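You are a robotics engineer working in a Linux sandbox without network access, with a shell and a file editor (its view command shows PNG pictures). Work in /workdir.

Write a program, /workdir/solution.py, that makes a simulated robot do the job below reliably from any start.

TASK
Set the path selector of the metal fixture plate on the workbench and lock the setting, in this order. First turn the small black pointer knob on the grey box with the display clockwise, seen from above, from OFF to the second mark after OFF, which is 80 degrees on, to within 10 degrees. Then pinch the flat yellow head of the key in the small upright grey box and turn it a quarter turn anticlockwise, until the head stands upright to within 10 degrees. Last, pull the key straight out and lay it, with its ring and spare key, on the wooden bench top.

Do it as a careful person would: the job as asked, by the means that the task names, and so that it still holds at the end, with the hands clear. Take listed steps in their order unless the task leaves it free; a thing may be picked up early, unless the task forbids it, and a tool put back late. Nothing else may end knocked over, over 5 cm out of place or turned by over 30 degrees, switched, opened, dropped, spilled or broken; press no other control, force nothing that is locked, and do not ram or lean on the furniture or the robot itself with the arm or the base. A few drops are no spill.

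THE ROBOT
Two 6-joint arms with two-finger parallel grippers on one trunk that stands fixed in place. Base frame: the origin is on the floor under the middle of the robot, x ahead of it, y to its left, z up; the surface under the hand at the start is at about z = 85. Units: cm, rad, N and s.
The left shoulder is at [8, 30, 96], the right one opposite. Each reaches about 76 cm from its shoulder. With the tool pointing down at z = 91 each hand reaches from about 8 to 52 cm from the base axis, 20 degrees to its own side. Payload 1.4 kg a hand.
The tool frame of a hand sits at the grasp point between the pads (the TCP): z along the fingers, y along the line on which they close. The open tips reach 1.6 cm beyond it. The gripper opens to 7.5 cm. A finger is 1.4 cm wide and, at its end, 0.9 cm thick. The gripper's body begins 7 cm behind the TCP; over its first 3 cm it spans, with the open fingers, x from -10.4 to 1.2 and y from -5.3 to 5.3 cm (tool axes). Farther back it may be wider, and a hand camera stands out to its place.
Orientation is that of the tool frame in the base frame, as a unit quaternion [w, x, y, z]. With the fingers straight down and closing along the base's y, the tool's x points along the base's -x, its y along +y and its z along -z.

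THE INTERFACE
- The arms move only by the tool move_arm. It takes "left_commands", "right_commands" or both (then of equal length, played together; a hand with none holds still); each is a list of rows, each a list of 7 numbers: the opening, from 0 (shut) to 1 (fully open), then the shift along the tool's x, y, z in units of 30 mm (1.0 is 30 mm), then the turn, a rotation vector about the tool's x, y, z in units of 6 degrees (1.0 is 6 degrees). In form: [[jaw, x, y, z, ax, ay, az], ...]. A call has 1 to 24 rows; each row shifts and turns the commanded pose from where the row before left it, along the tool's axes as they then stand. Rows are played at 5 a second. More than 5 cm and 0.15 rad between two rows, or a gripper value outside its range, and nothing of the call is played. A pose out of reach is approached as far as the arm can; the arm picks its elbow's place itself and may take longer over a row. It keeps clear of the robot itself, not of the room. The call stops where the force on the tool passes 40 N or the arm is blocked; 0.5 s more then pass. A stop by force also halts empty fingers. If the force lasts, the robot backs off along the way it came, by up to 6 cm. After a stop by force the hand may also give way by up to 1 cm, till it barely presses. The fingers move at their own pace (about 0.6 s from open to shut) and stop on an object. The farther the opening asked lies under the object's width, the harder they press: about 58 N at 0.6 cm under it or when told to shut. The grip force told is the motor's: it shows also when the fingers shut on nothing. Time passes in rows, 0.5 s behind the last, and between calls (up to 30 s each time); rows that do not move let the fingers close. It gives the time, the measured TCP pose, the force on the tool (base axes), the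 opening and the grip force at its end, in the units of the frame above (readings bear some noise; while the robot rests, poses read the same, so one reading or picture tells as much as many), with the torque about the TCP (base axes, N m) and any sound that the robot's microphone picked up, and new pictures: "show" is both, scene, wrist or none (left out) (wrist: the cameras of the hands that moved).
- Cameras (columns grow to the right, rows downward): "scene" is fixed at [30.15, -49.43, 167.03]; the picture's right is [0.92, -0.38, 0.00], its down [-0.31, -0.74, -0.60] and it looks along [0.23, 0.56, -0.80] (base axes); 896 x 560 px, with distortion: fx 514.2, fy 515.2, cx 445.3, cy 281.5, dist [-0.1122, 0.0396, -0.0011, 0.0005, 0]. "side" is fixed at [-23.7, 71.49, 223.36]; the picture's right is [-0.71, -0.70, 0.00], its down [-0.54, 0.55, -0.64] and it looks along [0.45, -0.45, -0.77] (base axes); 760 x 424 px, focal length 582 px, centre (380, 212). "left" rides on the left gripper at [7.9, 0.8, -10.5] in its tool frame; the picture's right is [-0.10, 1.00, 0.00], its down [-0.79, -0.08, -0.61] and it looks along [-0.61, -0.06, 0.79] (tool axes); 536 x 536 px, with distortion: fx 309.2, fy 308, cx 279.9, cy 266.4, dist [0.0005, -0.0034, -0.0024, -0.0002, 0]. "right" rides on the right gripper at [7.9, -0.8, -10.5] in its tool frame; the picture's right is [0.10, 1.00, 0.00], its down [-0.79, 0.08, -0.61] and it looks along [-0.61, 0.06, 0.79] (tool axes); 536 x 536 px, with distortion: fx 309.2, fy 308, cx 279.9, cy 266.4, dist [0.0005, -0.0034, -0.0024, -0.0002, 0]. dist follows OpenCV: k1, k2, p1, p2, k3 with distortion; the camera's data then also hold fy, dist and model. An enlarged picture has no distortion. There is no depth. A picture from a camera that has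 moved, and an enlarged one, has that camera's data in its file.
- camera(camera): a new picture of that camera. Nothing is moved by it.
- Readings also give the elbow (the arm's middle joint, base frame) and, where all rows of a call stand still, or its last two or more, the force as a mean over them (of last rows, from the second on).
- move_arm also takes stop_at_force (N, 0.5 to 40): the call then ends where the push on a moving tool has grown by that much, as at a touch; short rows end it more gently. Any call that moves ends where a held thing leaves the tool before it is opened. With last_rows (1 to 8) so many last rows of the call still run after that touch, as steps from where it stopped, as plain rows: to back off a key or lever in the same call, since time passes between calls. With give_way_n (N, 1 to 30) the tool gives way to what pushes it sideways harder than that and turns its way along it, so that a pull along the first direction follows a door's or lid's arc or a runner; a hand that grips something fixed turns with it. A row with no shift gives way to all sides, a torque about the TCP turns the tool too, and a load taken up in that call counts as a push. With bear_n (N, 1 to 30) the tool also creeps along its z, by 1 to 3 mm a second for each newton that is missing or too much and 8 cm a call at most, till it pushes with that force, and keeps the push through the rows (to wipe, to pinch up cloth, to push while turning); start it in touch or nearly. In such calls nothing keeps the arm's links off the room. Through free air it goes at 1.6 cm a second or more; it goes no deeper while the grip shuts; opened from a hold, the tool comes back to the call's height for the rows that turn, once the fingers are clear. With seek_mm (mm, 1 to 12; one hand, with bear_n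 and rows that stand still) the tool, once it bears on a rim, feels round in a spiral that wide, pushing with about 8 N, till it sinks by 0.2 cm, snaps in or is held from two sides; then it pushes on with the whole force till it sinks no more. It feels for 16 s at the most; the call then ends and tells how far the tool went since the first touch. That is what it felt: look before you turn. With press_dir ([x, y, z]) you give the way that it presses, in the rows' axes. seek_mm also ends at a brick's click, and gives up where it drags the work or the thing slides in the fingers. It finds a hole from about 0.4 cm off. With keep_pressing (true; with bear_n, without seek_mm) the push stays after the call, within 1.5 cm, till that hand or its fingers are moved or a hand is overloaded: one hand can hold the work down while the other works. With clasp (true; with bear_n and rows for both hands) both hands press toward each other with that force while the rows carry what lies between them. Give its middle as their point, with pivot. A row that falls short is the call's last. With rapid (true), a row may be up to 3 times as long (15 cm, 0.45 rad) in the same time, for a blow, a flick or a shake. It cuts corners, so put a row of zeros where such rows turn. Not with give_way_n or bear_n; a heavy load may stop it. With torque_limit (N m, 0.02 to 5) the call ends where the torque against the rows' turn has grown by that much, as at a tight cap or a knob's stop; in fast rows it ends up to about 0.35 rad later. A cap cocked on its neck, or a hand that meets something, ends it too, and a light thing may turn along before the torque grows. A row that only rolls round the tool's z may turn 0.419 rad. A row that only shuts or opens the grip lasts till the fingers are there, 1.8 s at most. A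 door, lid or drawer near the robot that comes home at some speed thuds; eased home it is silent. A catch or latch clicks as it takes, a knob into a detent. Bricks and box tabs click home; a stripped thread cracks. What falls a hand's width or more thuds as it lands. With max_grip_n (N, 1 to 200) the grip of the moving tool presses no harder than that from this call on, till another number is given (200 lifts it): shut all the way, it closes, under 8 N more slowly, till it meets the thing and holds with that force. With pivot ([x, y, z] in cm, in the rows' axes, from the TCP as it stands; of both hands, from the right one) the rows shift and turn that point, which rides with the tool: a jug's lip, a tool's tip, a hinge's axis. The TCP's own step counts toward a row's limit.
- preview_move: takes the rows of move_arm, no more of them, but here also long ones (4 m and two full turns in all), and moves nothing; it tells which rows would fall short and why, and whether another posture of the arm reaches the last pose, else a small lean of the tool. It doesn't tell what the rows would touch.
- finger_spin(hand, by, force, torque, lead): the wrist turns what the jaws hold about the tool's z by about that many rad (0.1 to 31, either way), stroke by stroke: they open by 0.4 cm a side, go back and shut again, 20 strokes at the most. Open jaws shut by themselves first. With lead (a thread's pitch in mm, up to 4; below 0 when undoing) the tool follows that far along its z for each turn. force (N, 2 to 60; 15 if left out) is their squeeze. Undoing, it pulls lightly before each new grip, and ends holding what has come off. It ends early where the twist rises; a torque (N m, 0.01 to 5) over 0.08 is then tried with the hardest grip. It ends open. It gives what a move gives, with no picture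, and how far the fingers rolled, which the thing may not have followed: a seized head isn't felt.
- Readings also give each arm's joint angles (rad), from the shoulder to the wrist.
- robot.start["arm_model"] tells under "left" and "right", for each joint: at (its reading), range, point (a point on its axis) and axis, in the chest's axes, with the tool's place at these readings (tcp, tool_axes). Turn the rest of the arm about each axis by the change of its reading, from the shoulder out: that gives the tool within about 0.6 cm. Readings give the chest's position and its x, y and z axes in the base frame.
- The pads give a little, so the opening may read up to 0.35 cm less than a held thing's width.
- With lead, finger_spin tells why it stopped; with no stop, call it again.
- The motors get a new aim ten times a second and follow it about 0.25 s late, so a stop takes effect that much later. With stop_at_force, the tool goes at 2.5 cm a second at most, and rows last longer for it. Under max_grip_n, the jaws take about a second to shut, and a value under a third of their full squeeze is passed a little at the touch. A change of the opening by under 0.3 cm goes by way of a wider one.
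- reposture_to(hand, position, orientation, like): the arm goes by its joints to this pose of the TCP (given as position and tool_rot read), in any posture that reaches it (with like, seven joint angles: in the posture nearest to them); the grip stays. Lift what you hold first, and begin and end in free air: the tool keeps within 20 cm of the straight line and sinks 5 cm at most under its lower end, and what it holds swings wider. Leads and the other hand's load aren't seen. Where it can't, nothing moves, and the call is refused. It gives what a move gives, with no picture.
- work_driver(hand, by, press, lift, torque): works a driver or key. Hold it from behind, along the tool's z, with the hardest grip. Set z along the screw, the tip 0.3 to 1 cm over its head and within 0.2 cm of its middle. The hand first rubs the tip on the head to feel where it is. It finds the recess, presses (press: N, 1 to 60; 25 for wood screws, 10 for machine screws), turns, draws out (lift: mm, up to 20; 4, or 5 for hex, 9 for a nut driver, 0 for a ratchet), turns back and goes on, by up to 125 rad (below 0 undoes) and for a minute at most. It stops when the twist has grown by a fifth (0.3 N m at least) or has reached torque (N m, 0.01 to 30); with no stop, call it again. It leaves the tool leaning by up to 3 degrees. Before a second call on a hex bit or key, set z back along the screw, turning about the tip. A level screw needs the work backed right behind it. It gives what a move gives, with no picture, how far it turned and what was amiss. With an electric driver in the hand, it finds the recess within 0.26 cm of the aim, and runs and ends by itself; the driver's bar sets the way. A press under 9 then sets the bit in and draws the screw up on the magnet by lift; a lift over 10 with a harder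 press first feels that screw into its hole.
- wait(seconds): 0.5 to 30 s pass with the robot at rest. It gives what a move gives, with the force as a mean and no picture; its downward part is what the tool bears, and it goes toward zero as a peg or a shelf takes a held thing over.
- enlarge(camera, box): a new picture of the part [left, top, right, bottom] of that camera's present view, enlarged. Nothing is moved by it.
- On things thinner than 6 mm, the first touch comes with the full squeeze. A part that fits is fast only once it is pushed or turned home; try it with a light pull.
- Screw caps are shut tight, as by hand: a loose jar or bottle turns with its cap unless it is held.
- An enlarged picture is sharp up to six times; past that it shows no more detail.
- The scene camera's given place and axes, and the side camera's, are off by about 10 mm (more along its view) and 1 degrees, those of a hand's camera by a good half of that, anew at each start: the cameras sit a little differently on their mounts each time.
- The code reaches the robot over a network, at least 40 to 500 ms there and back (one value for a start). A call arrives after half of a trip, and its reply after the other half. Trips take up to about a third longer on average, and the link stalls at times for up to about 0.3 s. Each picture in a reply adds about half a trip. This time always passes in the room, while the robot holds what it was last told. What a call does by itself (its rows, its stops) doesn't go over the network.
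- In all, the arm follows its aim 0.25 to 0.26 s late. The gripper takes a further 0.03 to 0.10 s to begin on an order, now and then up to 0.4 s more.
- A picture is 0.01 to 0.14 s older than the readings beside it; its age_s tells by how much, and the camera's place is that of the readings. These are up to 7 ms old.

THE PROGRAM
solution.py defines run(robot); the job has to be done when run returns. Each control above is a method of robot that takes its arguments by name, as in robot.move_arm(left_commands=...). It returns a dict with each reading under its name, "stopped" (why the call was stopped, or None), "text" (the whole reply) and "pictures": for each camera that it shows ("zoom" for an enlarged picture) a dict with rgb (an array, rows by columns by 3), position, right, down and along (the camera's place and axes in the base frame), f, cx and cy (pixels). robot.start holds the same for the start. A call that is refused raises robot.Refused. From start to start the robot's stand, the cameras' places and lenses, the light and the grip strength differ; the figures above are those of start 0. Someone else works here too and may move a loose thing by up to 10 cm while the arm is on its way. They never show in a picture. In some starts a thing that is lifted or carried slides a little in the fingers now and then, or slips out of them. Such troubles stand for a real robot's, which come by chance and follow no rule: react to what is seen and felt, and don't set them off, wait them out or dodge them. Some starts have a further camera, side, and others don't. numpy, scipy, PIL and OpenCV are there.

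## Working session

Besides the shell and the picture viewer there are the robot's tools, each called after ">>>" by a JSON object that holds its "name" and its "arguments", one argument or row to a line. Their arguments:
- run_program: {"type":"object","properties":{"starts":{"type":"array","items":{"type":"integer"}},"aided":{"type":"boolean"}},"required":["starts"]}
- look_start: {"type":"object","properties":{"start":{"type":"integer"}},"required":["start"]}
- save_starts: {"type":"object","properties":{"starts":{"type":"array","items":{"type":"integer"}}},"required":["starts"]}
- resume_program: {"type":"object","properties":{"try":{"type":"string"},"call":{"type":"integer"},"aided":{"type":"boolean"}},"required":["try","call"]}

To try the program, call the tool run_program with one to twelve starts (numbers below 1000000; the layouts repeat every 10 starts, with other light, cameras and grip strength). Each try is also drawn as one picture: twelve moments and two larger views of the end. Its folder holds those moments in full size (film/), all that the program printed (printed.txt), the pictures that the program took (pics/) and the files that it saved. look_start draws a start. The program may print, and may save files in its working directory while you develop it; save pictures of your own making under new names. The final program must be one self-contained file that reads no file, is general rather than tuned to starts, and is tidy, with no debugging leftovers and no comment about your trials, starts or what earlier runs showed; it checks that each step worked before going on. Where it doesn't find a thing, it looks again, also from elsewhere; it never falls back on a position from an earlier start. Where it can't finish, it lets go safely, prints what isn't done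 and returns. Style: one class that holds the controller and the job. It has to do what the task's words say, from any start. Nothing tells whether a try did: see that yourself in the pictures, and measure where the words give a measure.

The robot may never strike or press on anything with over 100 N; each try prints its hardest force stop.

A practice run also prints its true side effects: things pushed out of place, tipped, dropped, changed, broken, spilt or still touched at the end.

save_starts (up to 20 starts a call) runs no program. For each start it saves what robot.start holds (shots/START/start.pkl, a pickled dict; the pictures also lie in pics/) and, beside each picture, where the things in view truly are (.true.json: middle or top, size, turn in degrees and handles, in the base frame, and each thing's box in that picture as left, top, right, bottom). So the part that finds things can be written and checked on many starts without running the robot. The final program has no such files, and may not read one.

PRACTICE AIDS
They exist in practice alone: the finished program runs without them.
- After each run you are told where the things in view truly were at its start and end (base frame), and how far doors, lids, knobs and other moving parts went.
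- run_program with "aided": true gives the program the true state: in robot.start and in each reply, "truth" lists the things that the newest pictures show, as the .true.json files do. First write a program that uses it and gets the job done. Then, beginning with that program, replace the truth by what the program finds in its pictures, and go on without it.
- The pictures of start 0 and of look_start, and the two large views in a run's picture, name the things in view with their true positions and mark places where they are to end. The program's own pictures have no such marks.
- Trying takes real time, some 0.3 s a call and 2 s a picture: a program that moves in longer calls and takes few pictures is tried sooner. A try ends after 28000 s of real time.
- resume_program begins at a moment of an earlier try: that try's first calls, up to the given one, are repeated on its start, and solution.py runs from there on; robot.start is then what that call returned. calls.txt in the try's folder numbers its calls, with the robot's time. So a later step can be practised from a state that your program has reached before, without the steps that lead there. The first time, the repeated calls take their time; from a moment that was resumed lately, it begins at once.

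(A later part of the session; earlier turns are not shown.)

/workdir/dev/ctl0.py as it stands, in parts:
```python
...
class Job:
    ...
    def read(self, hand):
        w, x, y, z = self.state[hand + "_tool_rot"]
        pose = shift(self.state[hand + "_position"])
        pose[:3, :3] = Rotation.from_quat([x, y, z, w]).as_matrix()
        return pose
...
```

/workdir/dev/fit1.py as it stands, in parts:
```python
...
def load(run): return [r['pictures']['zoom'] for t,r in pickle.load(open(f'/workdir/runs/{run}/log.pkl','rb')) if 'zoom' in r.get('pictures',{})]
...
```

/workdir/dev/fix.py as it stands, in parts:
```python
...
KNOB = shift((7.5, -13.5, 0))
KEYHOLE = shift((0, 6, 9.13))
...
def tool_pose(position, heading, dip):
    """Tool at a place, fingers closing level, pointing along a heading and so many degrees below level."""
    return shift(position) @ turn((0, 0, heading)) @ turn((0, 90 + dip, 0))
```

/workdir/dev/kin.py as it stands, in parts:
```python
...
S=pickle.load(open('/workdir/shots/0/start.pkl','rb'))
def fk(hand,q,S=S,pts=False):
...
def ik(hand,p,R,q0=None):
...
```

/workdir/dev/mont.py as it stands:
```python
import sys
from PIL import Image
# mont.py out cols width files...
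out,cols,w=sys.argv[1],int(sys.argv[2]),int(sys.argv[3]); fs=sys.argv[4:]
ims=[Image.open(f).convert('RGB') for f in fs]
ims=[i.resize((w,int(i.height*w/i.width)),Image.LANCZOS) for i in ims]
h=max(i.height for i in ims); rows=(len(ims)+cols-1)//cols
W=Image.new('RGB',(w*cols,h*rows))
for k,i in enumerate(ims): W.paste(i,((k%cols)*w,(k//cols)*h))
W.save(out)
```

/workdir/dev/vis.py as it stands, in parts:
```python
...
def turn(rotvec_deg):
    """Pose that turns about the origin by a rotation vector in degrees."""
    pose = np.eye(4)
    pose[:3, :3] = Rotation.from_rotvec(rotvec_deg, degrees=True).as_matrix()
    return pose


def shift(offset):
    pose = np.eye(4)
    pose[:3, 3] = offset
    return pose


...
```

>>> {"name": "run_program", "arguments": {
  "starts": [13],
  "aided": true
}}

```text
start 13: the program ran to its end; ended at 68 s after 42 calls; force stops 0; side effects: fixture lock key is still touched; picture: runs/007_start13/film.png
truly, at the start (base frame, cm): path selector middle [70.5, -8.5, 91.9], turned to 0.0 degrees (shut 0.0, open 120.0); fixture key switch middle [65.1, 11.0, 94.1], turned to 90.0 degrees (shut 0.0, open 90.0); plain spare fixture key middle [62.1, 11.1, 90.9], turned to 0.0 degrees (shut 0.0, open 80.0); fixture key ring middle [62.1, 11.0, 93.0], turned to 88.7 degrees (shut 0.0, open 360.0); fixture key middle [63.7, 11.0, 94.1], turned -3.0 degrees; left bench drawer middle [56.3, 11.7, 70.3], slid to 0.0 (shut 0.0, open 40.0); pointer stand middle [70.0, 35.0, 88.0], turned -90.0 degrees; teach pointer middle [70.0, 34.7, 92.6], turned -90.0 degrees; touch pad one middle [69.5, 21.0, 92.1], slid to -0.0 (shut 0.0, open 0.5); parts pallet middle [72.5, -35.0, 86.5], turned -90.0 degrees; path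 clear button middle [69.0, -13.8, 91.6], slid to -0.0 (shut 0.0, open 0.4); right bench drawer middle [56.3, -57.8, 70.3], slid to 0.0 (shut 0.0, open 40.0); touch pad three middle [73.5, 11.0, 96.1], slid to -0.0 (shut 0.0, open 0.5); touch pad five middle [68.5, 1.0, 91.1], slid to -0.0 (shut 0.0, open 0.5)
truly, at the end (base frame, cm): path selector middle [70.5, -8.5, 91.9], turned to 0.0 degrees (shut 0.0, open 120.0); fixture key switch middle [65.1, 11.0, 94.1], turned to 8.1 degrees (shut 0.0, open 90.0); fixture key middle [63.7, 11.0, 94.1], turned -90.0 degrees; fixture key ring middle [62.1, 11.0, 93.0], turned to 1.4 degrees (shut 0.0, open 360.0); plain spare fixture key middle [62.1, 10.9, 90.9], turned to -0.2 degrees (shut 0.0, open 80.0); touch pad three middle [73.5, 11.0, 96.1], slid to -0.0 (shut 0.0, open 0.5); touch pad five middle [68.5, 1.0, 91.1], slid to -0.0 (shut 0.0, open 0.5); touch pad one middle [69.5, 21.0, 92.1], slid to -0.0 (shut 0.0, open 0.5); touch pad six middle [80.5, -1.0, 99.1], slid to -0.0 (shut 0.0, open 0.5); touch pad two middle [83.5, 20.0, 102.1], slid to -0.0 (shut 0.0, open 0.5); teach pointer middle [70.0, 34.7, 92.6], turned -90.0 degrees; touch pad four middle [85.0, 7.0, 107.1], slid to -0.0 (shut 0.0, open 0.5); path clear button middle [69.0, -13.8, 91.6], slid to -0.0 (shut 0.0, open 0.4); left bench drawer middle [56.3, 11.7, 70.3], slid to 0.0 (shut 0.0, open 40.0); pointer stand middle [70.0, 35.0, 88.0], turned -90.0 degrees; parts pallet middle [72.5, -35.0, 86.5], turned -90.0 degrees
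truly, parts that move: path selector turns from 0 (shut) to 120 (open) degrees: 0 at the start, 0 to 0 on the way, 0 at the end; fixture key switch turns from 0 (shut) to 90 (open) degrees: 90 at the start, 8.1 to 90 on the way, 8.1 at the end; plain spare fixture key turns from 0 (shut) to 80 (open) degrees: 0 at the start, -0.3 to 0.3 on the way, -0.2 at the end; fixture key ring turns from 0 (shut) to 360 (open) degrees: 88.7 at the start, 1.4 to 88.7 on the way, 1.4 at the end; left bench drawer slides from 0 (shut) to 400 (open) mm: 0 at the start, 0 to 0 on the way, 0 at the end; touch pad one slides from 0 (shut) to 5 (open) mm: -0 at the start, -0 to -0 on the way, -0 at the end; path clear button slides from 0 (shut) to 4 (open) mm: -0 at the start, -0 to -0 on the way, -0 at the end; right bench drawer slides from 0 (shut) to 400 (open) mm: 0 at the start, 0 to 0 on the way, 0 at the end
1] d [-0.02 -0.03 -0.01] [-0.07  0.03 -0.06] skew [ 0.22 -0.66  2.61]
0 t38 at [-1.13  4.07  8.91] lag [0. 0. 0.] [0. 0. 0.] F [-3.  2.  0.] T [-0.02  0.   -0.04] w 1.47 0.0 truth [0.0, 90.0, 73.9, 0.3] [63.7, 11.0, 94.1]
    err [-0.   -0.5  -0.22] [ 0.28 -0.24  0.18]
  look l q0.77 n 812 at [-1.12  4.05  9.15] d [-0.  0.  0.] [ 0.12 -0.07  0.  ] skew [ 0.34 -0.73  2.61]
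shut t43 at [-1.12  4.05  9.15] lag [ 0.02 -0.02  0.24] [-0.1  0.1 -0.4] F [-5.  4.  0.] T [-0.06 -0.01 -0.04] w 0.29 58.0 truth [0.0, 90.0, 80.0, -0.1] [63.7, 11.0, 94.1]
  look l q0.79 n 856 at [-1.13  4.12  9.67] d [-0.25  0.03 -0.18] [0.94 0.5  0.01] skew [ 1.26 -0.21  2.63]
15 t48 at [-1.13  4.12  9.67] lag [ 0.26 -0.06  0.44] [-1.  -0.2 -0.9] F [ 3. -2. -1.] T [ 0.07 -0.05  0.  ] w 0.29 58.0 truth [0.0, 88.5, 76.0, -0.1] [63.7, 11.0, 94.1]
    err [-0.01 -0.01  0.01] [ 0.07  0.2  -0.49]
  look l q0.78 n 1010 at [-1.14  4.32 10.15] d [-0.24  0.24 -0.1 ] [ 0.33  1.03 -0.33] skew [1.57 0.83 2.31]
30 t51 at [-1.14  4.32 10.15] lag [ 0.48 -0.31  0.56] [-1.  -0.9 -1.4] F [ 3. -2. -0.] T [ 0.06 -0.07 -0.06] w 0.29 57.5 truth [0.0, 72.2, 61.2, -0.3] [63.7, 11.0, 94.1]
    err [-0.02 -0.    0.03] [ 0.32  0.35 -0.83]
  look l q0.79 n 1046 at [-1.17  4.63 10.53] d [-0.19  0.1   0.04] [ 0.05  0.75 -0.2 ] skew [1.6  1.58 2.12]
45 t54 at [-1.17  4.63 10.53] lag [ 0.62 -0.42  0.53] [-1.2 -1.6 -1.5] F [-1.  2. -1.] T [ 0.04 -0.1  -0.06] w 0.29 57.8 truth [0.0, 56.8, 46.9, -0.3] [63.7, 11.0, 94.1]
    err [-0.05 -0.01  0.01] [-0.17  0.07 -0.31]
  look l q0.78 n 1176 at [-1.16  5.03 10.84] d [-0.24 -0.12 -0.1 ] [-0.09  0.64 -0.23] skew [1.5  2.22 1.9 ]
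60 t58 at [-1.16  5.03 10.84] lag [ 0.81 -0.31  0.65] [-1.1 -2.  -1.6] F [ 7. -3. -1.] T [ 0.08 -0.11 -0.04] w 0.29 58.1 truth [0.0, 41.8, 31.5, -0.3] [63.7, 11.0, 94.1]
    err [-0.05 -0.01  0.02] [-0.05  0.24 -0.26]
  look l q0.78 n 1243 at [-1.17  5.52 11.01] d [-0.1   0.07  0.  ] [-0.33  0.55 -0.46] skew [1.15 2.77 1.45]
75 t61 at [-1.17  5.52 11.01] lag [ 0.85 -0.37  0.65] [-0.6 -2.6 -1.1] F [ 9. -5.  0.] T [ 0.14 -0.02  0.03] w 0.29 57.9 truth [0.0, 26.8, 16.9, -0.3] [63.7, 11.0, 94.1]
    err [-0.06  0.01 -0.  ] [ 0.15 -0.05  0.07]
  look l q0.77 n 1308 at [-1.17  6.03 11.09] d [-0.15 -0.02 -0.02] [-0.44  0.28 -0.44] skew [0.69 3.05 1.03]
90 t64 at [-1.17  6.03 11.09] lag [ 0.94 -0.34  0.68] [ 0.1 -2.6 -0.6] F [10. -4.  0.] T [0.09 0.01 0.01] w 0.29 58.4 truth [0.0, 8.4, 1.6, -0.2] [63.7, 11.0, 94.1]
    err [-0.05  0.01  0.01] [0.28 0.24 0.03]
```

```bash
cd /workdir/runs/007_start13; head -c 3800 printed.txt; cd pics; ls *zoom.png; python3 /workdir/dev/mont.py /tmp/m.png 3 560 *zoom.png
```

```text
[[-0.15  6.    9.13]
 [ 0.57  4.89  9.13]
 [-1.49  5.13  9.13]]
 t4 at [-10.25   4.05  19.27] lag [-0.12  0.26  0.31] [ 0.6 -0.1 -0.5] F [-5.  5. -2.] T [-0.04  0.05 -0.02] w 7.47 0.1 truth [0.0, 90.0, 88.7, 0.0] [63.7, 11.0, 94.1]
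  look l q0.77 n 1117 at [-9.94  4.49 18.52] d [ 0.31  0.44 -0.75] [1.13 2.36 1.74] skew [1.13 2.36 1.74]
  look l q0.81 n 841 at [-6.96 -0.31  9.58] d [ 1.11 -0.18  0.38] [-1.51 -2.74  0.86] skew [-0.32 -0.42  2.6 ]
  look l q0.81 n 843 at [-4.45 -0.51  9.33] d [-0.11 -0.15 -0.15] [ 0.26 -0.38  0.28] skew [-0.05 -0.8   2.89]
4.5 t18 at [-4.45 -0.51  9.33] lag [-0.14 -0.15  0.41] [-0.  -0.3 -0.1] F [-3.  3. -0.] T [-0.01 -0.05  0.  ] w 1.47 0.1 truth [0.0, 90.0, 88.7, 0.0] [63.7, 11.0, 94.1]
    err [-0.32 -0.59  0.2 ] [ 0.2  -0.6   0.16]
  look l q0.78 n 812 at [-1.7   0.69  9.17] d [ 0.01  0.05 -0.11] [ 0.05  0.03 -0.25] skew [-0.   -0.77  2.63]
4 t21 at [-1.7   0.69  9.17] lag [-0.22 -0.09  0.57] [ 0.  -0.1 -0. ] F [-7.  6.  1.] T [-0.01  0.    0.05] w 1.47 0.0 truth [0.0, 90.0, 88.7, 0.0] [63.7, 11.0, 94.1]
    err [-0.07  0.12  0.04] [ 0.12  0.2  -0.2 ]
  look l q0.77 n 835 at [-1.08  1.52  9.22] d [0.03 0.05 0.03] [0.15 0.03 0.02] skew [ 0.14 -0.73  2.65]
3 t24 at [-1.08  1.52  9.22] lag [-0.19 -0.19  0.63] [-0.2  0.1 -0.6] F [ 2. -3.  1.] T [0.03 0.03 0.07] w 1.47 0.1 truth [0.0, 90.0, 88.7, 0.0] [63.7, 11.0, 94.1]
    err [ 0.06 -0.05  0.09] [-0.11  0.24 -0.53]
  look l q0.80 n 787 at [-1.1   2.5   7.66] d [-0.05 -0.06 -0.04] [0.06 0.11 0.  ] skew [ 0.2  -0.62  2.66]
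2 t26 at [-1.1   2.5   7.66] lag [-0.1 -0.2 -0.8] [0.3 0.3 1.1] F [ 4. -2. -2.] T [0.02 0.03 0.02] w 1.47 0.1 truth [0.0, 90.0, 88.7, 0.0] [63.7, 11.0, 94.1]
    err [ 0.04 -0.07 -1.47] [0.62 0.34 1.7 ]
  look l q0.79 n 827 at [-1.19  3.51  8.97] d [-0.02 -0.01 -0.1 ] [ 0.12 -0.14  0.14] skew [ 0.33 -0.76  2.79]
1 t30 at [-1.19  3.51  8.97] lag [-0.14 -0.26 -0.85] [ 0.4 -0.1  0.9] F [ 7. -7. -5.] T [0.05 0.05 0.05] w 1.47 0.1 truth [0.0, 90.0, 88.7, 0.0] [63.7, 11.0, 94.1]
    err [-0.06 -0.06 -0.16] [ 0.22 -0.52 -0.1 ]
   >> ["stopped in row 2 (left hand): the force on the tool changed by as much as was asked; the commanded pose now lies on the row's line, as far along as the tool got"]
STOPPED stopped in row 2 (left hand): the force on the tool changed by as much as was asked; the commanded pose now lies on the row's line, as far along as the tool got
  look l q0.77 n 821 at [-1.06  3.98  9.16] d [0.11 0.05 0.19] [-0.04  0.07 -0.12] skew [ 0.28 -0.69  2.67]
0.4 t34 at [-1.06  3.98  9.16] lag [0. 0. 0.] [0. 0. 0.] F [-3.  2.  1.] T [-0.01  0.03  0.  ] w 1.47 0.0 truth [0.0, 90.0, 80.9, 0.3] [63.7, 11.0, 94.1]
    err [ 0.07 -0.19  0.03] [ 0.23 -0.2   0.02]
   >> ["stopped in row 2 (left hand): the force on the tool changed by as much as was asked; the commanded pose now lies on the row's line, as far along as the tool got"]
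STOPPED stopped in row 2 (left hand): the force on the tool changed by as much as was asked; the commanded pose now lies on the row's line, as far along as the tool got
  look l q0.80 n 812 at [-1.13  4.07  8.91] d [-0.02 -0.03 -0.01] [-0.07  0.03 -0.06] skew [ 0.22 -0.66  2.61]
0 t38 at [-1.13  4.07  8.91] lag [0. 0. 0.] [0. 0. 0.] F [-3.  2.  0.] T [-0.02  0.   -0.04] w 1.47 0.0 truth [0.0, 90.0, 73.9, 0.3] [63.7, 11.0, 94.1]
    err [-0.   -0.5  -0.22] [ 0.28 -0.24  0.18]
  look l q0.77 n 812 at [-1.12  4.05  9.15] d [-0.  0.  0.] [ 0.12 -0.07  0.  ] skew [ 0.34 -0.73  2.61]
shut t43 at [-1.12  4.05  9.15] lag [ 0.02 -0.02  0.24] [-0.1  0.1 -0.4] F [-5.  4.  0.] T [-0.06 -0.01 -0.04] w 0.29 58.0 truth [0.0, 90.0, 80.0, -0.1] [63.7, 11.0, 94.1]
  look l q0.79 n 856 at [-1.13  4.12  9.67] d [-0.25  0.03 -0.18] [0.94 0.5  0.01] skew [ 1.26 -0.21  2.63]
15 t48 at [-1.13  4.12  9.67] lag [ 0.26 -0.06  0.44] [-1.  016_zoom.png
020_zoom.png
023_zoom.png
027_zoom.png
032_zoom.png
033_zoom.png
042_zoom.png
050_zoom.png
051_zoom.png
```

View /tmp/m.png

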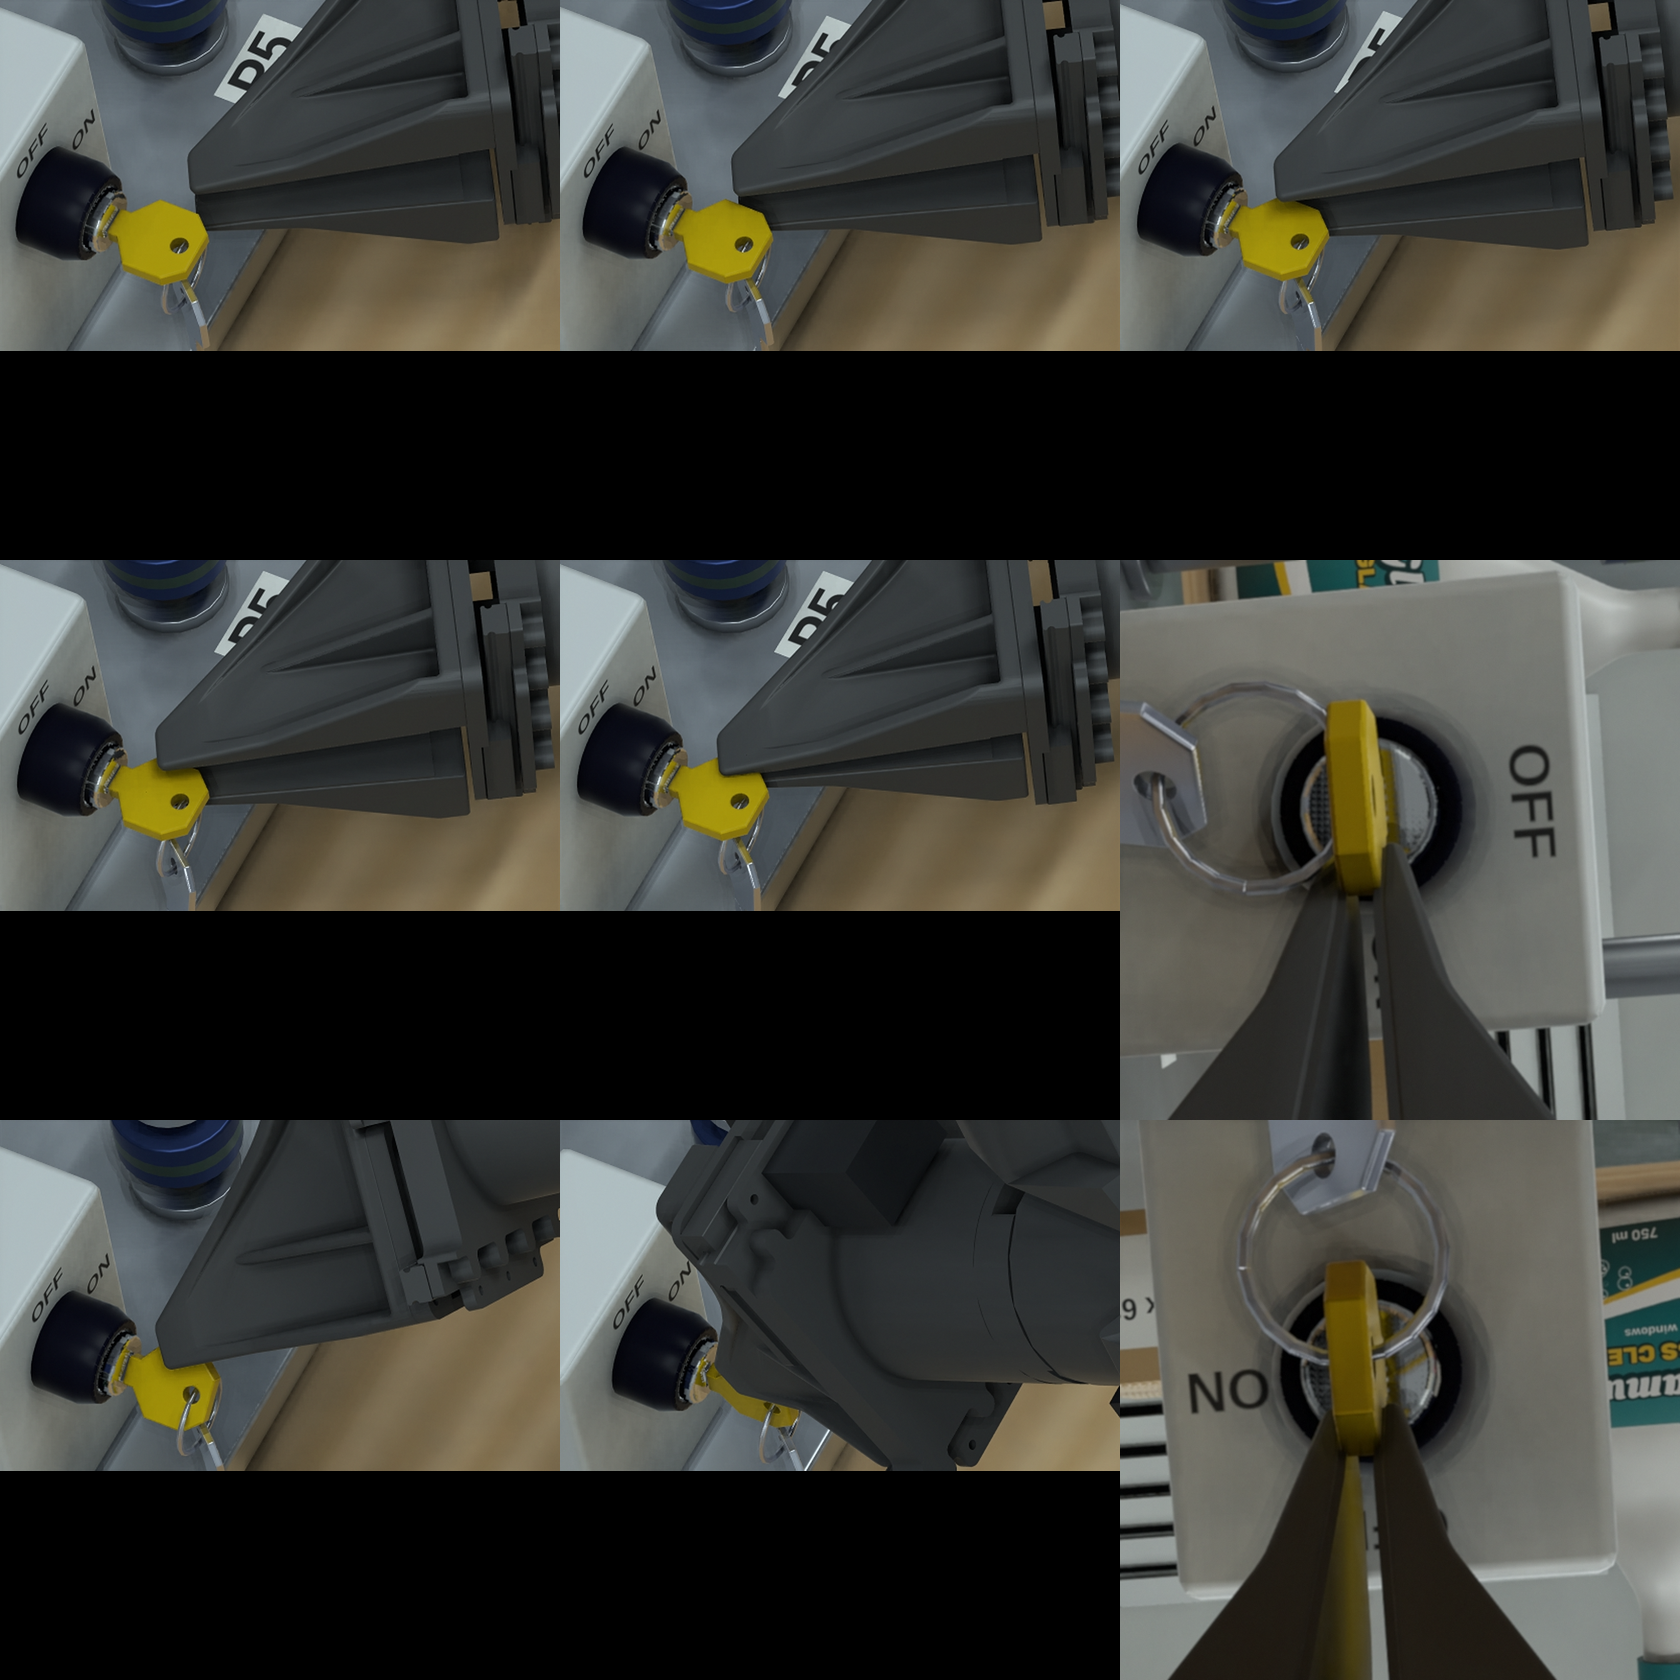

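```bash
cd /workdir/dev; cat fric.py; cat > fric.py <<'EOF'
import sys,pickle
from kin import *
np.set_printoptions(precision=2,suppress=True,linewidth=190)
L=pickle.load(open(f'../runs/{sys.argv[1]}/log.pkl','rb')); h=sys.argv[2]; last=None; lq=None
for n,kw,r,a in L:
    if n!='move_arm' or h+'_commands' not in kw: continue
    q=np.array(r[h+'_joint angles']); p,R=fk(h,q)
    w,x,y,z=r[h+'_tool_rot']; Rr=Rot.from_quat([x,y,z,w]).as_matrix()
    qr,_=ik(h,np.array(r[h+'_position']),Rr,q); qa,e=ik(h,a[h][:3,3],a[h][:3,:3],q)
    I=[0,1,3,4,5,6]
    if last is not None: print(len(kw[h+'_commands']),'daim',((qa-last)[I]*1000).round().astype(int),'dq',((qr-lq)[I]*1000).round().astype(int),'lag',((qr-qa)[I]*1000).round().astype(int),np.array(r[h+'_ft_force']).round(), 'STOP' if r['stopped'] else '')
    last=qa; lq=qr
print(q)
EOF
python3 fric.py 007_start13 left; python3 fric.py 006_start13 left;  python3 fric.py 005_start3 right
```

```text
import sys,pickle,numpy as np,kin
np.set_printoptions(precision=0,suppress=True,linewidth=170)
from lib import quat
L=pickle.load(open(f'../runs/{sys.argv[1]}/log.pkl','rb')); h=sys.argv[2]; pq=None
for n,kw,r,a in L:
    if n=='move_arm' and h+'_commands' in kw:
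        q=np.array(r[h+'_joint angles']); A=a[h]
        qa,e=kin.ik(h,A[:3,3],A[:3,:3],q); qr,e=kin.ik(h,np.array(r[h+'_position']),quat(r[h+'_tool_rot']),q)
        i=[0,1,3,4,5,6]
        print('moved',' '.join('%5d'%v for v in ((q-pq)[i]*1e3 if pq is not None else q[i]*0)),' aim-q',' '.join('%4d'%v for v in (qa-qr)[i]*1e3),' ikerr',(qr-q)[i]*1e3); pq=q
10 daim [  144   578    82 -1513   522 -1636] dq [  146   587    83 -1513   530 -1633] lag [-5 -9 14 -1 -6  3] [-5.  6.  2.] 
3 daim [ -43   73 -195  237    8  127] dq [ -34   69 -201  240   12  123] lag [  4 -12   8   2  -1  -1] [-3.  3. -0.] 
4 daim [ -48   75 -140   48  -38  -14] dq [ -48   67 -132   53  -35  -10] lag [  4 -20  16   7   2   3] [-7.  6.  1.] 
2 daim [-18  -6  19 -22 -22 -12] dq [-17   3   5 -32 -17 -17] lag [  5 -12   1  -3   6  -3] [ 2. -3.  1.] 
2 daim [-14 -34  73 -33 -18  -4] dq [-15  -1  56 -15 -15  -1] lag [  4  21 -16  15   9   0] [ 4. -2. -2.] 
4 daim [-15 -60  72 -46 -21  -3] dq [-14 -66  84 -48 -26   5] lag [ 5 15 -4 13  4  8] [ 7. -7. -5.] 
2 daim [-10  -8  17 -21  -1 -13] dq [-6 -7 14 -4 -2 -2] lag [ 9 16 -6 29  3 19] [-3.  2.  1.] STOP
2 daim [ 1  7 22 -2 -1  8] dq [-1 -1 11 -3 -2  2] lag [  6   8 -18  28   2  14] [-3.  2.  0.] STOP
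1 daim [  6   8 -18  28   2  14] dq [ 0 -2 -4 -1  2  1] lag [ 0 -2 -4 -1  2  1] [-6.  4.  1.] 
3 daim [0 0 0 0 0 0] dq [0 0 0 0 0 0] lag [ 0 -2 -5  0  2  1] [-5.  4.  0.] 
4 daim [  -8 -124  -47  573  -52  598] dq [  -9 -116  -50  530  -48  570] lag [ -1   6  -7 -44   6 -27] [ 3. -2. -1.] 
4 daim [ -22  -77  -52  335 -125  393] dq [ -21  -75  -62  341 -124  404] lag [  1   9 -18 -37   7 -16] [ 3. -2. -0.] 
4 daim [ -35  -84   22  127 -155  248] dq [ -33  -81   26  114 -148  251] lag [  3  11 -13 -50  14 -13] [-1.  2. -1.] 
4 daim [ -51  -92   66   34 -181  199] dq [ -52  -90   61   41 -178  208] lag [  1  13 -18 -43  17  -5] [ 7. -3. -1.] 
4 daim [ -62  -92  105  -44 -191  167] dq [ -60  -94  115  -53 -191  165] lag [  3  10  -8 -52  17  -6] [ 9. -5.  0.] 
4 daim [ -71  -74  109  -77 -194  166] dq [ -72  -72  105  -72 -200  168] lag [  2  12 -12 -47  11  -5] [10. -4.  0.] 
[0.42 0.58 0.   1.42 0.13 1.94 0.24]
10 daim [  107   542    78 -1120   296 -1365] dq [  108   542    94 -1123   298 -1368] lag [ -5 -10  10  10  -5   8] [-3.  4.  3.] 
3 daim [-41  31 -82  83  -1  40] dq [-32  28 -79  58   2  23] lag [  4 -13  14 -16  -2  -9] [-3.  3.  1.] 
4 daim [-59  34 -74  65 -50  20] dq [-61  32 -73  74 -50  29] lag [  3 -16  14  -7  -2  -1] [-4.  4.  1.] 
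2 daim [-26  33 -53   1 -29 -20] dq [-24  30 -51   8 -21  -8] lag [  4 -18  16   0   6  11] [-6.  4.  3.] 
3 daim [-19  19 -36  10 -23 -15] dq [ -3  19 -30   2   9 -13] lag [ 20 -18  21  -9  39  13] [ 1.  0. -0.] STOP
3 daim [ -4 -11   0   8  -5  15] dq [ 0 -1  3  1 -4  0] lag [ 25  -8  25 -16  40  -1] [ 2. -2. -1.] STOP
4 daim [ -8   7 -17  11  -8   0] dq [  0   0  10  -2 -14   3] lag [ 32 -16  53 -28  33   2] [ 3. -3. -1.] STOP
1 daim [ 32 -16  53 -28  33   2] dq [  0 -10   6 -14  -7  -4] lag [  0 -10   6 -14  -7  -4] [ 2. -2.  0.] 
3 daim [0 0 0 0 0 0] dq [0 0 0 0 0 0] lag [  0 -10   6 -14  -7  -4] [ 3. -2. -1.] 
[ 0.66  0.94  0.    1.62 -1.02  2.58 -1.55]
4 daim [ -54  398 -516  126 -394 -140] dq [ -53  393 -494  102 -398 -139] lag [  2 -20  24 -22   9   6] [-13.  -1.  -2.] 
2 daim [  21   88   15 -103   33  -17] dq [ 11 102 -17 -58  17 -16] lag [-8 -5 -8 23 -8  6] [-7. -2.  1.] 
1 daim [  8   6   6 -22   8  -7] dq [ 12   0   4 -32  12  -3] lag [ -3 -10 -10  13  -4  10] [-7. -3.  1.] 
1 daim [-5  5  3 10 -4 -4] dq [-4  1 18 -8  0 -7] lag [ -2 -14   5  -5   0   7] [-7. -0.  0.] 
1 daim [ -1   3 -15  17  -4   4] dq [  2   2 -15  21  -2  -1] lag [  1 -16   5  -2   2   3] [-11.  -2.  -0.] 
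1 daim [-3  2  0 -4 -2  4] dq [-2  0  3 -3  1  0] lag [  2 -17   8  -1   6  -2] [-2.  0.  1.] 
1 daim [  1  15 -39  30  -4   7] dq [  0  11 -21  11  -1   9] lag [  1 -21  25 -21   9   1] [-10.  -2.  -1.] 
1 daim [  1   5 -18  20  -3  -3] dq [ -1  14 -36  29  -5  -2] lag [  0 -12   7 -11   8   2] [-9. -2. -2.] 
1 daim [  1 -10  19 -10   2   0] dq [ 1  0  6 -2  0  1] lag [ 0 -2 -5 -4  6  3] [4. 1. 2.] 
1 daim [  0 -10  12  -7   2  -1] dq [-1 -1  9 -1  0 -2] lag [-1  7 -8  3  4  2] [6. 0. 1.] 
1 daim [ 1 -9  3 -6  2  1] dq [ 3 -1  7 -7  3  1] lag [ 1 15 -4  2  5  2] [14.  3.  0.] 
1 daim [-2 -8 -4  1 -1 -1] dq [-1 -4  3  1  3 -1] lag [ 2 19  3  2  9  2] [ 3.  1. -2.] 
1 daim [-1 -4 -7  0 -4  1] dq [-2 -4 -5 -1 -9  0] lag [ 1 19  5  1  4  1] [ 6.  2. -1.] 
5 daim [  0  11  67 -78   0   0] dq [  0   4  56 -74  -1   0] lag [ 1 12 -6  5  3  2] [8. 2. 0.] 
1 daim [  1  13  11 -10   6   0] dq [ -1   3  20 -23   0   2] lag [-1  2  3 -8 -2  4] [-4. -0. -1.] 
1 daim [ 2  9 -9 13  5 -2] dq [ 1  0 -6 19  0 -6] lag [-2 -7  6 -1 -7 -1] [-8. -1. -1.] 
1 daim [ 1 10 -2 -7  5  5] dq [ 1  1  0 -2  5  3] lag [ -1 -16   8   4  -7  -2] [-9. -0. -0.] 
1 daim [-1  9 -2 -5  0  1] dq [-1  9 -2 -3 -2  1] lag [ -2 -15   8   6  -8  -2] [-8. -1. -0.] 
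1 daim [0 0 0 0 0 0] dq [ 1  2 -2 -3  2  1] lag [  0 -13   7   3  -7  -1] [-2. -0.  1.] 
3 daim [0 0 0 0 0 0] dq [ 0 -1  1 -2  1  2] lag [  0 -14   8   1  -6   2] [-1. -0.  1.] 
5 daim [  87 -122  231 -193  396  160] dq [  79 -107  212 -178  372  169] lag [ -8   1 -10  16 -30  11] [ 3. -0.  2.] 
5 daim [ 97  -5  11 -10 424 138] dq [ 99 -13  31 -31 431 142] lag [ -6  -7   9  -4 -23  15] [ 5.  1. -2.] 
5 daim [  87  101 -204  164  411  158] dq [  86   98 -187  147  408  161] lag [ -6  -9  26 -21 -27  18] [-8. -5. -2.] 
5 daim [  34  113 -233  189  191  108] dq [  32  115 -241  203  181  112] lag [ -8  -8  18  -7 -37  23] [-8. -6. -2.] 
2 daim [0 0 0 0 0 0] dq [  4   2 -18   3  25 -18] lag [ -4  -6   0  -4 -12   4] [-7. -4.  0.] 
4 daim [ -10   32 -233  223  -29  101] dq [  -6   26 -224  222  -15   92] lag [  0 -12   9  -5   2  -4] [-14.  -8.  -3.] 
5 daim [ -10 -624  830 -302 -336 -169] dq [  -7 -595  805 -294 -334 -158] lag [  3  17 -16   4   5   7] [8. 4. 2.] 
[0.48 0.5  0.   1.38 0.07 2.   0.24]
```

```bash
cd /workdir
cd runs/005_start3/pics; ls; python3 - <<'EOF'
import pickle,cv2,numpy as np
L=pickle.load(open('../log.pkl','rb')); ims=[]
for n,kw,r,a in L:
    if 'cam' in r: ims.append(r['pictures']['right']['rgb'][:400])
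    if n=='enlarge': ims.append(cv2.resize(r['pictures']['zoom']['rgb'][:,73:823],(536,400)))
while len(ims)%3: ims.append(ims[0]*0)
cv2.imwrite('/tmp/m.png',np.vstack([np.hstack(ims[i:i+3]) for i in range(0,len(ims),3)])[...,::-1])
EOF
```

```text
000_left.json
000_left.png
000_right.json
000_right.png
000_scene.json
000_scene.png
000_side.json
000_side.png
002_right.json
002_right.png
005_right.json
005_right.png
011_right.json
011_right.png
026_right.json
026_right.png
027_zoom.json
027_zoom.png
030_scene.json
030_scene.png
031_scene.json
031_scene.png
032_scene.json
032_scene.png
033_scene.json
033_scene.png
034_scene.json
034_scene.png
035_right.json
035_right.png
038_right.json
038_right.png
041_right.json
041_right.png
042_zoom.json
042_zoom.png
```

View /tmp/m.png

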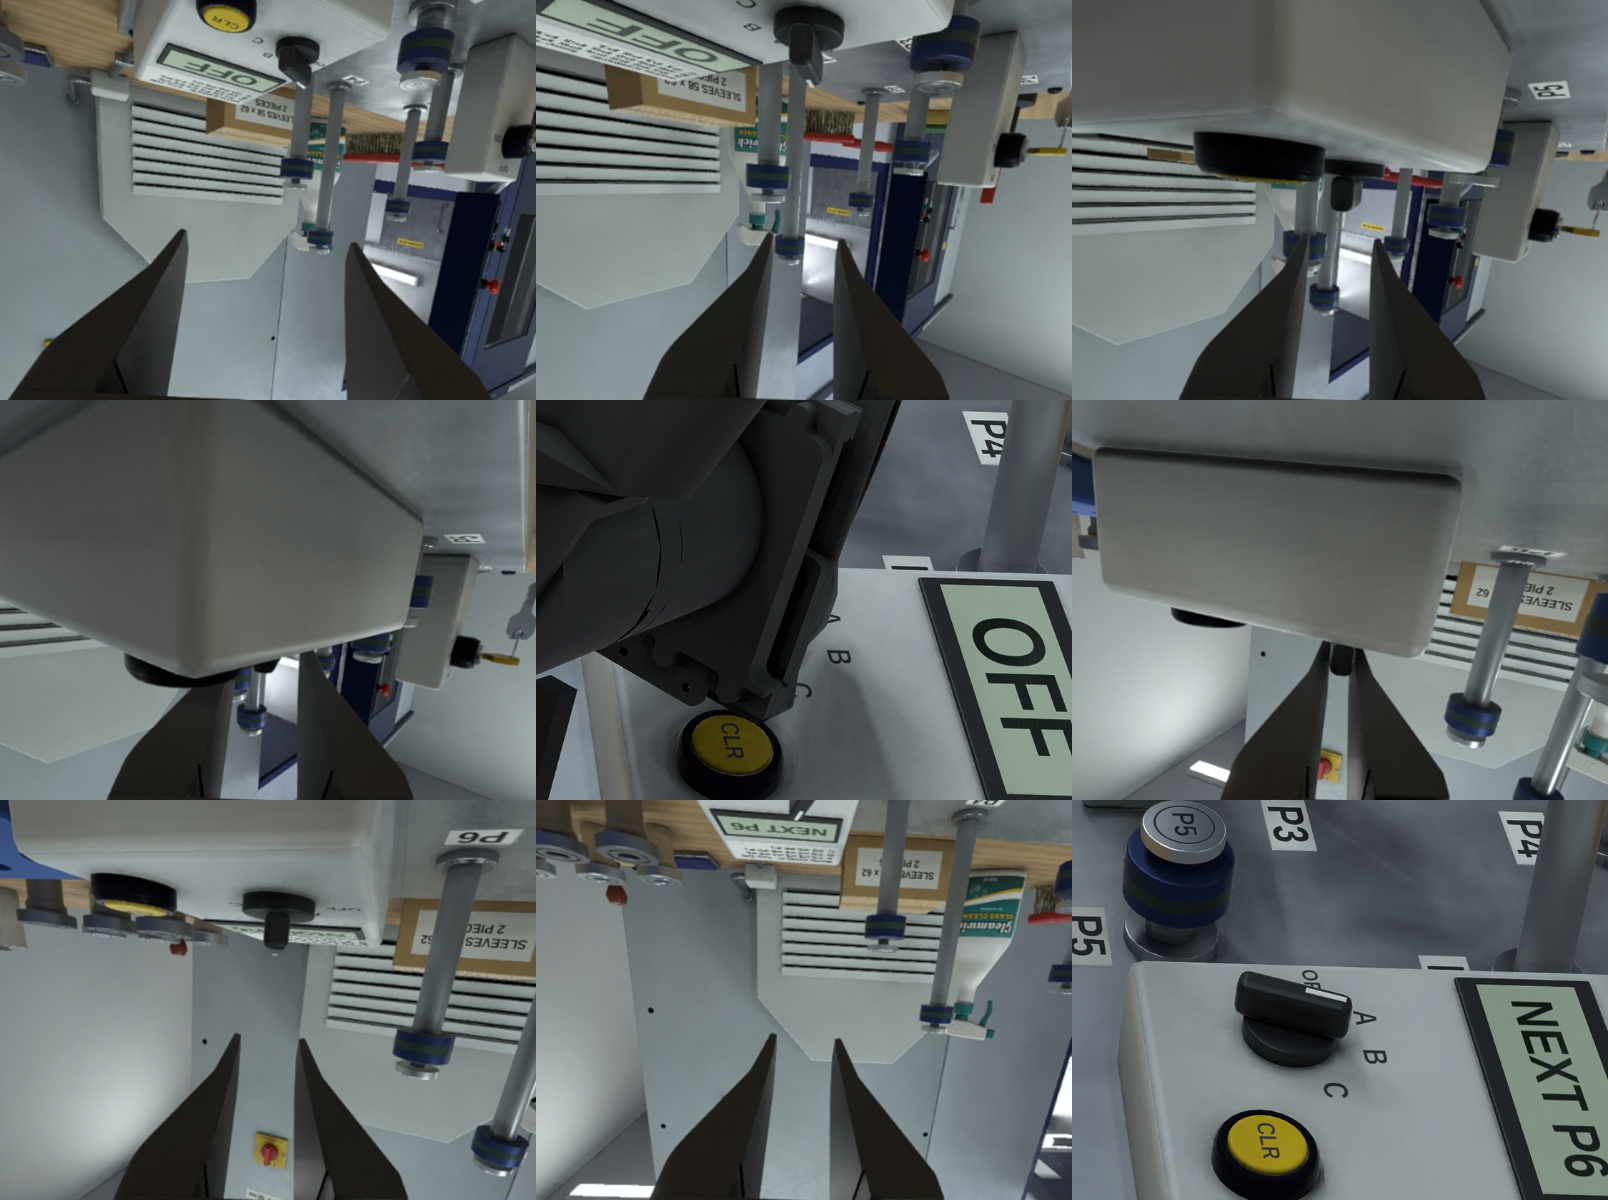

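```bash
cd /workdir/dev; cat > /tmp/r.py <<'EOF'
import sys; sys.path.insert(0,'/workdir/dev')
exec(open('/workdir/dev/vis.py').read()); exec(open('/workdir/dev/fix.py').read())
import kin
np.set_printoptions(precision=2,suppress=True,linewidth=170)
print(np.array(kin.S['arm_model']['right']['range']).T)
O=[(63,5,85),(58,0,85),(58,5,85)]
def t(h,P,o,q0=None):
    P=shift(o)@P; q,e=kin.ik(h,P[:3,3],P[:3,:3],q0); return q,e
for dip in (21,23,25,28):
  for o in O:
    print(dip,o,' '.join('%5.2f'%q[3] if e<.05 else ' x%.1f'%e for q,e in (t('right',KNOB@turn((0,0,hd))@tool_pose((-.3,0,8.15+up),0,dip),o) for up in (0,5) for hd in(50,30,10,-10,-20,-28))))
for hd,back,z,dip in ((20,10,20,60),(15,10,18,55),(20,8,20,60),(20,12,18,55)):
  for o in O: print(hd,back,z,dip,*t('right',KNOB@turn((0,0,hd))@tool_pose((-back,0,z),0,dip),o))
for AL in (33,38):
  def grip(ang,side=0,out=0): return KEYHOLE@turn((-ang,0,0))@shift((-0.0-out,0.0-side,0))@turn((90,0,0))@tool_pose((0,0,0),0,AL)@shift((-0.66,0,-1.6))
  for o in O:
    q=None
    for a,s,ou in ((60,3,9),(0,6,7),(0,6,0),(0,0,0),(20,0,0),(45,0,0),(90,0,0),(100,0,0),(90,0,4)):
        q,e=t('left',grip(a,s,ou),o,q); print(AL,o,a,s,ou,q,'%.2f'%e)
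EOF
python3 /tmp/r.py
```

```text
[[-2.58 -1.54  0.    0.03 -1.54  0.03 -2.06]
 [ 3.02  2.06  0.    3.05  1.54  3.11  2.06]]
21 (63, 5, 85)  0.90  1.16  1.17  0.96  0.70  x0.4  0.72  1.03  1.05  0.80  0.34  x1.2
21 (58, 0, 85)  1.38  1.58  1.61  1.49  1.37  1.22  1.27  1.48  1.52  1.39  1.25  1.09
21 (58, 5, 85)  1.34  1.51  1.51  1.34  1.18  0.97  1.23  1.41  1.41  1.23  1.04  0.79
23 (63, 5, 85)  0.83  1.10  1.12  0.90  0.60  x0.7  0.60  0.96  0.98  0.70  x0.4  x1.6
23 (58, 0, 85)  1.34  1.54  1.58  1.45  1.32  1.17  1.22  1.44  1.47  1.34  1.20  1.03
23 (58, 5, 85)  1.29  1.47  1.47  1.30  1.13  0.91  1.17  1.36  1.36  1.18  0.98  0.70
25 (63, 5, 85)  0.74  1.04  1.06  0.82  0.43  x1.1  0.41  0.89  0.91  0.58  x0.8  x2.0
25 (58, 0, 85)  1.29  1.50  1.53  1.41  1.28  1.12  1.16  1.39  1.43  1.29  1.14  0.96
25 (58, 5, 85)  1.25  1.42  1.42  1.25  1.07  0.84  1.11  1.31  1.31  1.12  0.91  0.58
28 (63, 5, 85)  0.57  0.94  0.96  0.68  x0.4  x1.6  x0.5  0.74  0.77  x0.2  x1.4  x2.5
28 (58, 0, 85)  1.22  1.43  1.47  1.34  1.20  1.04  1.07  1.31  1.35  1.21  1.05  0.85
28 (58, 5, 85)  1.17  1.35  1.35  1.17  0.98  0.71  1.01  1.22  1.22  1.02  0.78  x0.1
20 10 20 60 [ 0.31  0.97  0.    0.24  1.26  1.55 -0.03] 3.7665445535725017
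20 10 20 60 [ 0.25  0.91  0.    0.24  1.45  1.52 -0.09] 0.5651921535487984
20 10 20 60 [ 0.35  0.93  0.    0.24  1.4   1.57 -0.  ] 1.3069769256652257
15 10 18 55 [0.34 1.   0.   0.24 1.22 1.62 0.06] 1.7373869399420012
15 10 18 55 [0.27 0.63 0.   0.86 1.04 1.58 0.01] 7.894497120722885e-12
15 10 18 55 [0.38 0.75 0.   0.66 1.12 1.64 0.09] 6.68826254739571e-15
20 8 20 60 [ 0.32  0.99  0.    0.24  1.2   1.55 -0.03] 4.819512038825324
20 8 20 60 [ 0.25  0.93  0.    0.24  1.39  1.52 -0.08] 1.5896391410571122
20 8 20 60 [ 0.35  0.94  0.    0.24  1.34  1.57 -0.  ] 2.341530524142819
20 12 18 55 [ 0.31  0.98  0.    0.24  1.28  1.55 -0.03] 0.6539854518467411
20 12 18 55 [ 0.24  0.53  0.    1.03  0.98  1.51 -0.09] 4.7356594163166976e-11
20 12 18 55 [ 0.35  0.6   0.    0.91  1.02  1.57 -0.  ] 1.1099045208348965e-13
33 (63, 5, 85) 60 3 9 [0.66 0.51 0.   1.5  0.32 2.39 0.  ] 0.00
33 (63, 5, 85) 0 6 7 [ 0.81  1.11  0.    1.28 -0.81  2.95 -1.57] 0.00
33 (63, 5, 85) 0 6 0 [ 0.72  1.35  0.    0.76 -0.55  2.87 -1.57] 0.00
33 (63, 5, 85) 0 0 0 [ 0.64  1.16  0.    1.17 -0.76  2.79 -1.57] 0.00
33 (63, 5, 85) 20 0 0 [ 0.63  1.01  0.    1.12 -0.1   2.71 -0.85] 0.00
33 (63, 5, 85) 45 0 0 [ 0.58  0.88  0.    1.09  0.26  2.47 -0.32] 0.00
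33 (63, 5, 85) 90 0 0 [0.4  0.63 0.   1.37 0.18 1.91 0.23] 0.00
33 (63, 5, 85) 100 0 0 [0.36 0.59 0.   1.45 0.11 1.78 0.34] 0.00
33 (63, 5, 85) 90 0 4 [0.44 0.49 0.   1.59 0.11 1.94 0.25] 0.00
33 (58, 0, 85) 60 3 9 [0.82 0.52 0.   1.46 0.5  2.5  0.19] 0.00
33 (58, 0, 85) 0 6 7 [ 0.94  1.13  0.    1.23 -0.79  3.08 -1.57] 0.00
33 (58, 0, 85) 0 6 0 [ 0.84  1.35  0.    0.77 -0.55  2.99 -1.57] 0.00
33 (58, 0, 85) 0 0 0 [ 0.77  1.13  0.    1.22 -0.78  2.92 -1.57] 0.00
33 (58, 0, 85) 20 0 0 [ 0.76  0.99  0.    1.1   0.1   2.82 -0.67] 0.00
33 (58, 0, 85) 45 0 0 [ 0.71  0.86  0.    1.11  0.39  2.57 -0.17] 0.00
33 (58, 0, 85) 90 0 0 [0.55 0.55 0.   1.5  0.18 2.02 0.32] 0.00
33 (58, 0, 85) 100 0 0 [0.5  0.5  0.   1.59 0.08 1.9  0.42] 0.00
33 (58, 0, 85) 90 0 4 [0.6  0.42 0.   1.68 0.13 2.06 0.35] 0.00
33 (58, 5, 85) 60 3 9 [0.74 0.37 0.   1.69 0.33 2.44 0.09] 0.00
33 (58, 5, 85) 0 6 7 [ 0.88  1.    0.    1.51 -0.94  3.03 -1.57] 0.00
33 (58, 5, 85) 0 6 0 [ 0.78  1.16  0.    1.16 -0.75  2.93 -1.57] 0.00
33 (58, 5, 85) 0 0 0 [ 0.7   1.02  0.    1.47 -0.92  2.85 -1.57] 0.00
33 (58, 5, 85) 20 0 0 [ 0.69  0.85  0.    1.41 -0.16  2.76 -0.79] 0.00
33 (58, 5, 85) 45 0 0 [ 0.63  0.71  0.    1.39  0.19  2.51 -0.27] 0.00
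33 (58, 5, 85) 90 0 0 [0.45 0.45 0.   1.64 0.1  1.94 0.26] 0.00
33 (58, 5, 85) 100 0 0 [0.4  0.42 0.   1.72 0.02 1.81 0.36] 0.00
33 (58, 5, 85) 90 0 4 [0.49 0.33 0.   1.82 0.06 1.98 0.28] 0.00
38 (63, 5, 85) 60 3 9 [0.65 0.58 0.   1.33 0.54 2.38 0.09] 0.00
38 (63, 5, 85) 0 6 7 [ 0.8   1.17  0.    1.14 -0.74  3.04 -1.57] 0.00
38 (63, 5, 85) 0 6 0 [ 0.72  1.55  0.    0.36 -0.34  2.96 -1.57] 0.00
38 (63, 5, 85) 0 0 0 [ 0.64  1.23  0.    1.02 -0.68  2.88 -1.57] 0.00
38 (63, 5, 85) 20 0 0 [ 0.63  1.11  0.    0.87  0.21  2.77 -0.71] 0.00
38 (63, 5, 85) 45 0 0 [ 0.58  1.    0.    0.82  0.55  2.49 -0.22] 0.00
38 (63, 5, 85) 90 0 0 [0.39 0.69 0.   1.21 0.37 1.88 0.25] 0.00
38 (63, 5, 85) 100 0 0 [0.34 0.64 0.   1.31 0.28 1.74 0.35] 0.00
38 (63, 5, 85) 90 0 4 [0.43 0.53 0.   1.46 0.29 1.9  0.27] 0.00
38 (58, 0, 85) 60 3 9 [0.81 0.6  0.   1.28 0.72 2.47 0.28] 0.00
38 (58, 0, 85) 0 6 7 [ 0.93  1.46  0.    0.24  1.09  3.11 -0.35] 0.95
38 (58, 0, 85) 0 6 0 [ 0.84  1.53  0.    0.39 -0.35  3.07 -1.57] 0.00
38 (58, 0, 85) 0 0 0 [ 0.77  1.2   0.    1.08 -0.71  3.   -1.57] 0.00
38 (58, 0, 85) 20 0 0 [ 0.75  1.14  0.    0.75  0.55  2.86 -0.44] 0.00
38 (58, 0, 85) 45 0 0 [ 0.71  0.98  0.    0.82  0.71  2.57 -0.05] 0.00
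38 (58, 0, 85) 90 0 0 [0.53 0.6  0.   1.36 0.36 1.98 0.35] 0.00
38 (58, 0, 85) 100 0 0 [0.48 0.54 0.   1.47 0.24 1.85 0.44] 0.00
38 (58, 0, 85) 90 0 4 [0.58 0.46 0.   1.56 0.3  2.02 0.38] 0.00
38 (58, 5, 85) 60 3 9 [0.72 0.44 0.   1.54 0.54 2.42 0.17] 0.00
38 (58, 5, 85) 0 6 7 [ 0.87  1.05  0.    1.4  -0.88  3.11 -1.57] 0.00
38 (58, 5, 85) 0 6 0 [ 0.78  1.24  0.    1.01 -0.67  3.01 -1.57] 0.00
38 (58, 5, 85) 0 0 0 [ 0.7   1.07  0.    1.35 -0.85  2.93 -1.57] 0.00
38 (58, 5, 85) 20 0 0 [ 0.69  0.92  0.    1.21  0.16  2.81 -0.61] 0.00
38 (58, 5, 85) 45 0 0 [ 0.63  0.79  0.    1.19  0.45  2.53 -0.15] 0.00
38 (58, 5, 85) 90 0 0 [0.44 0.5  0.   1.51 0.27 1.91 0.28] 0.00
38 (58, 5, 85) 100 0 0 [0.38 0.45 0.   1.6  0.18 1.77 0.37] 0.00
38 (58, 5, 85) 90 0 4 [0.48 0.36 0.   1.7  0.22 1.94 0.31] 0.00
```

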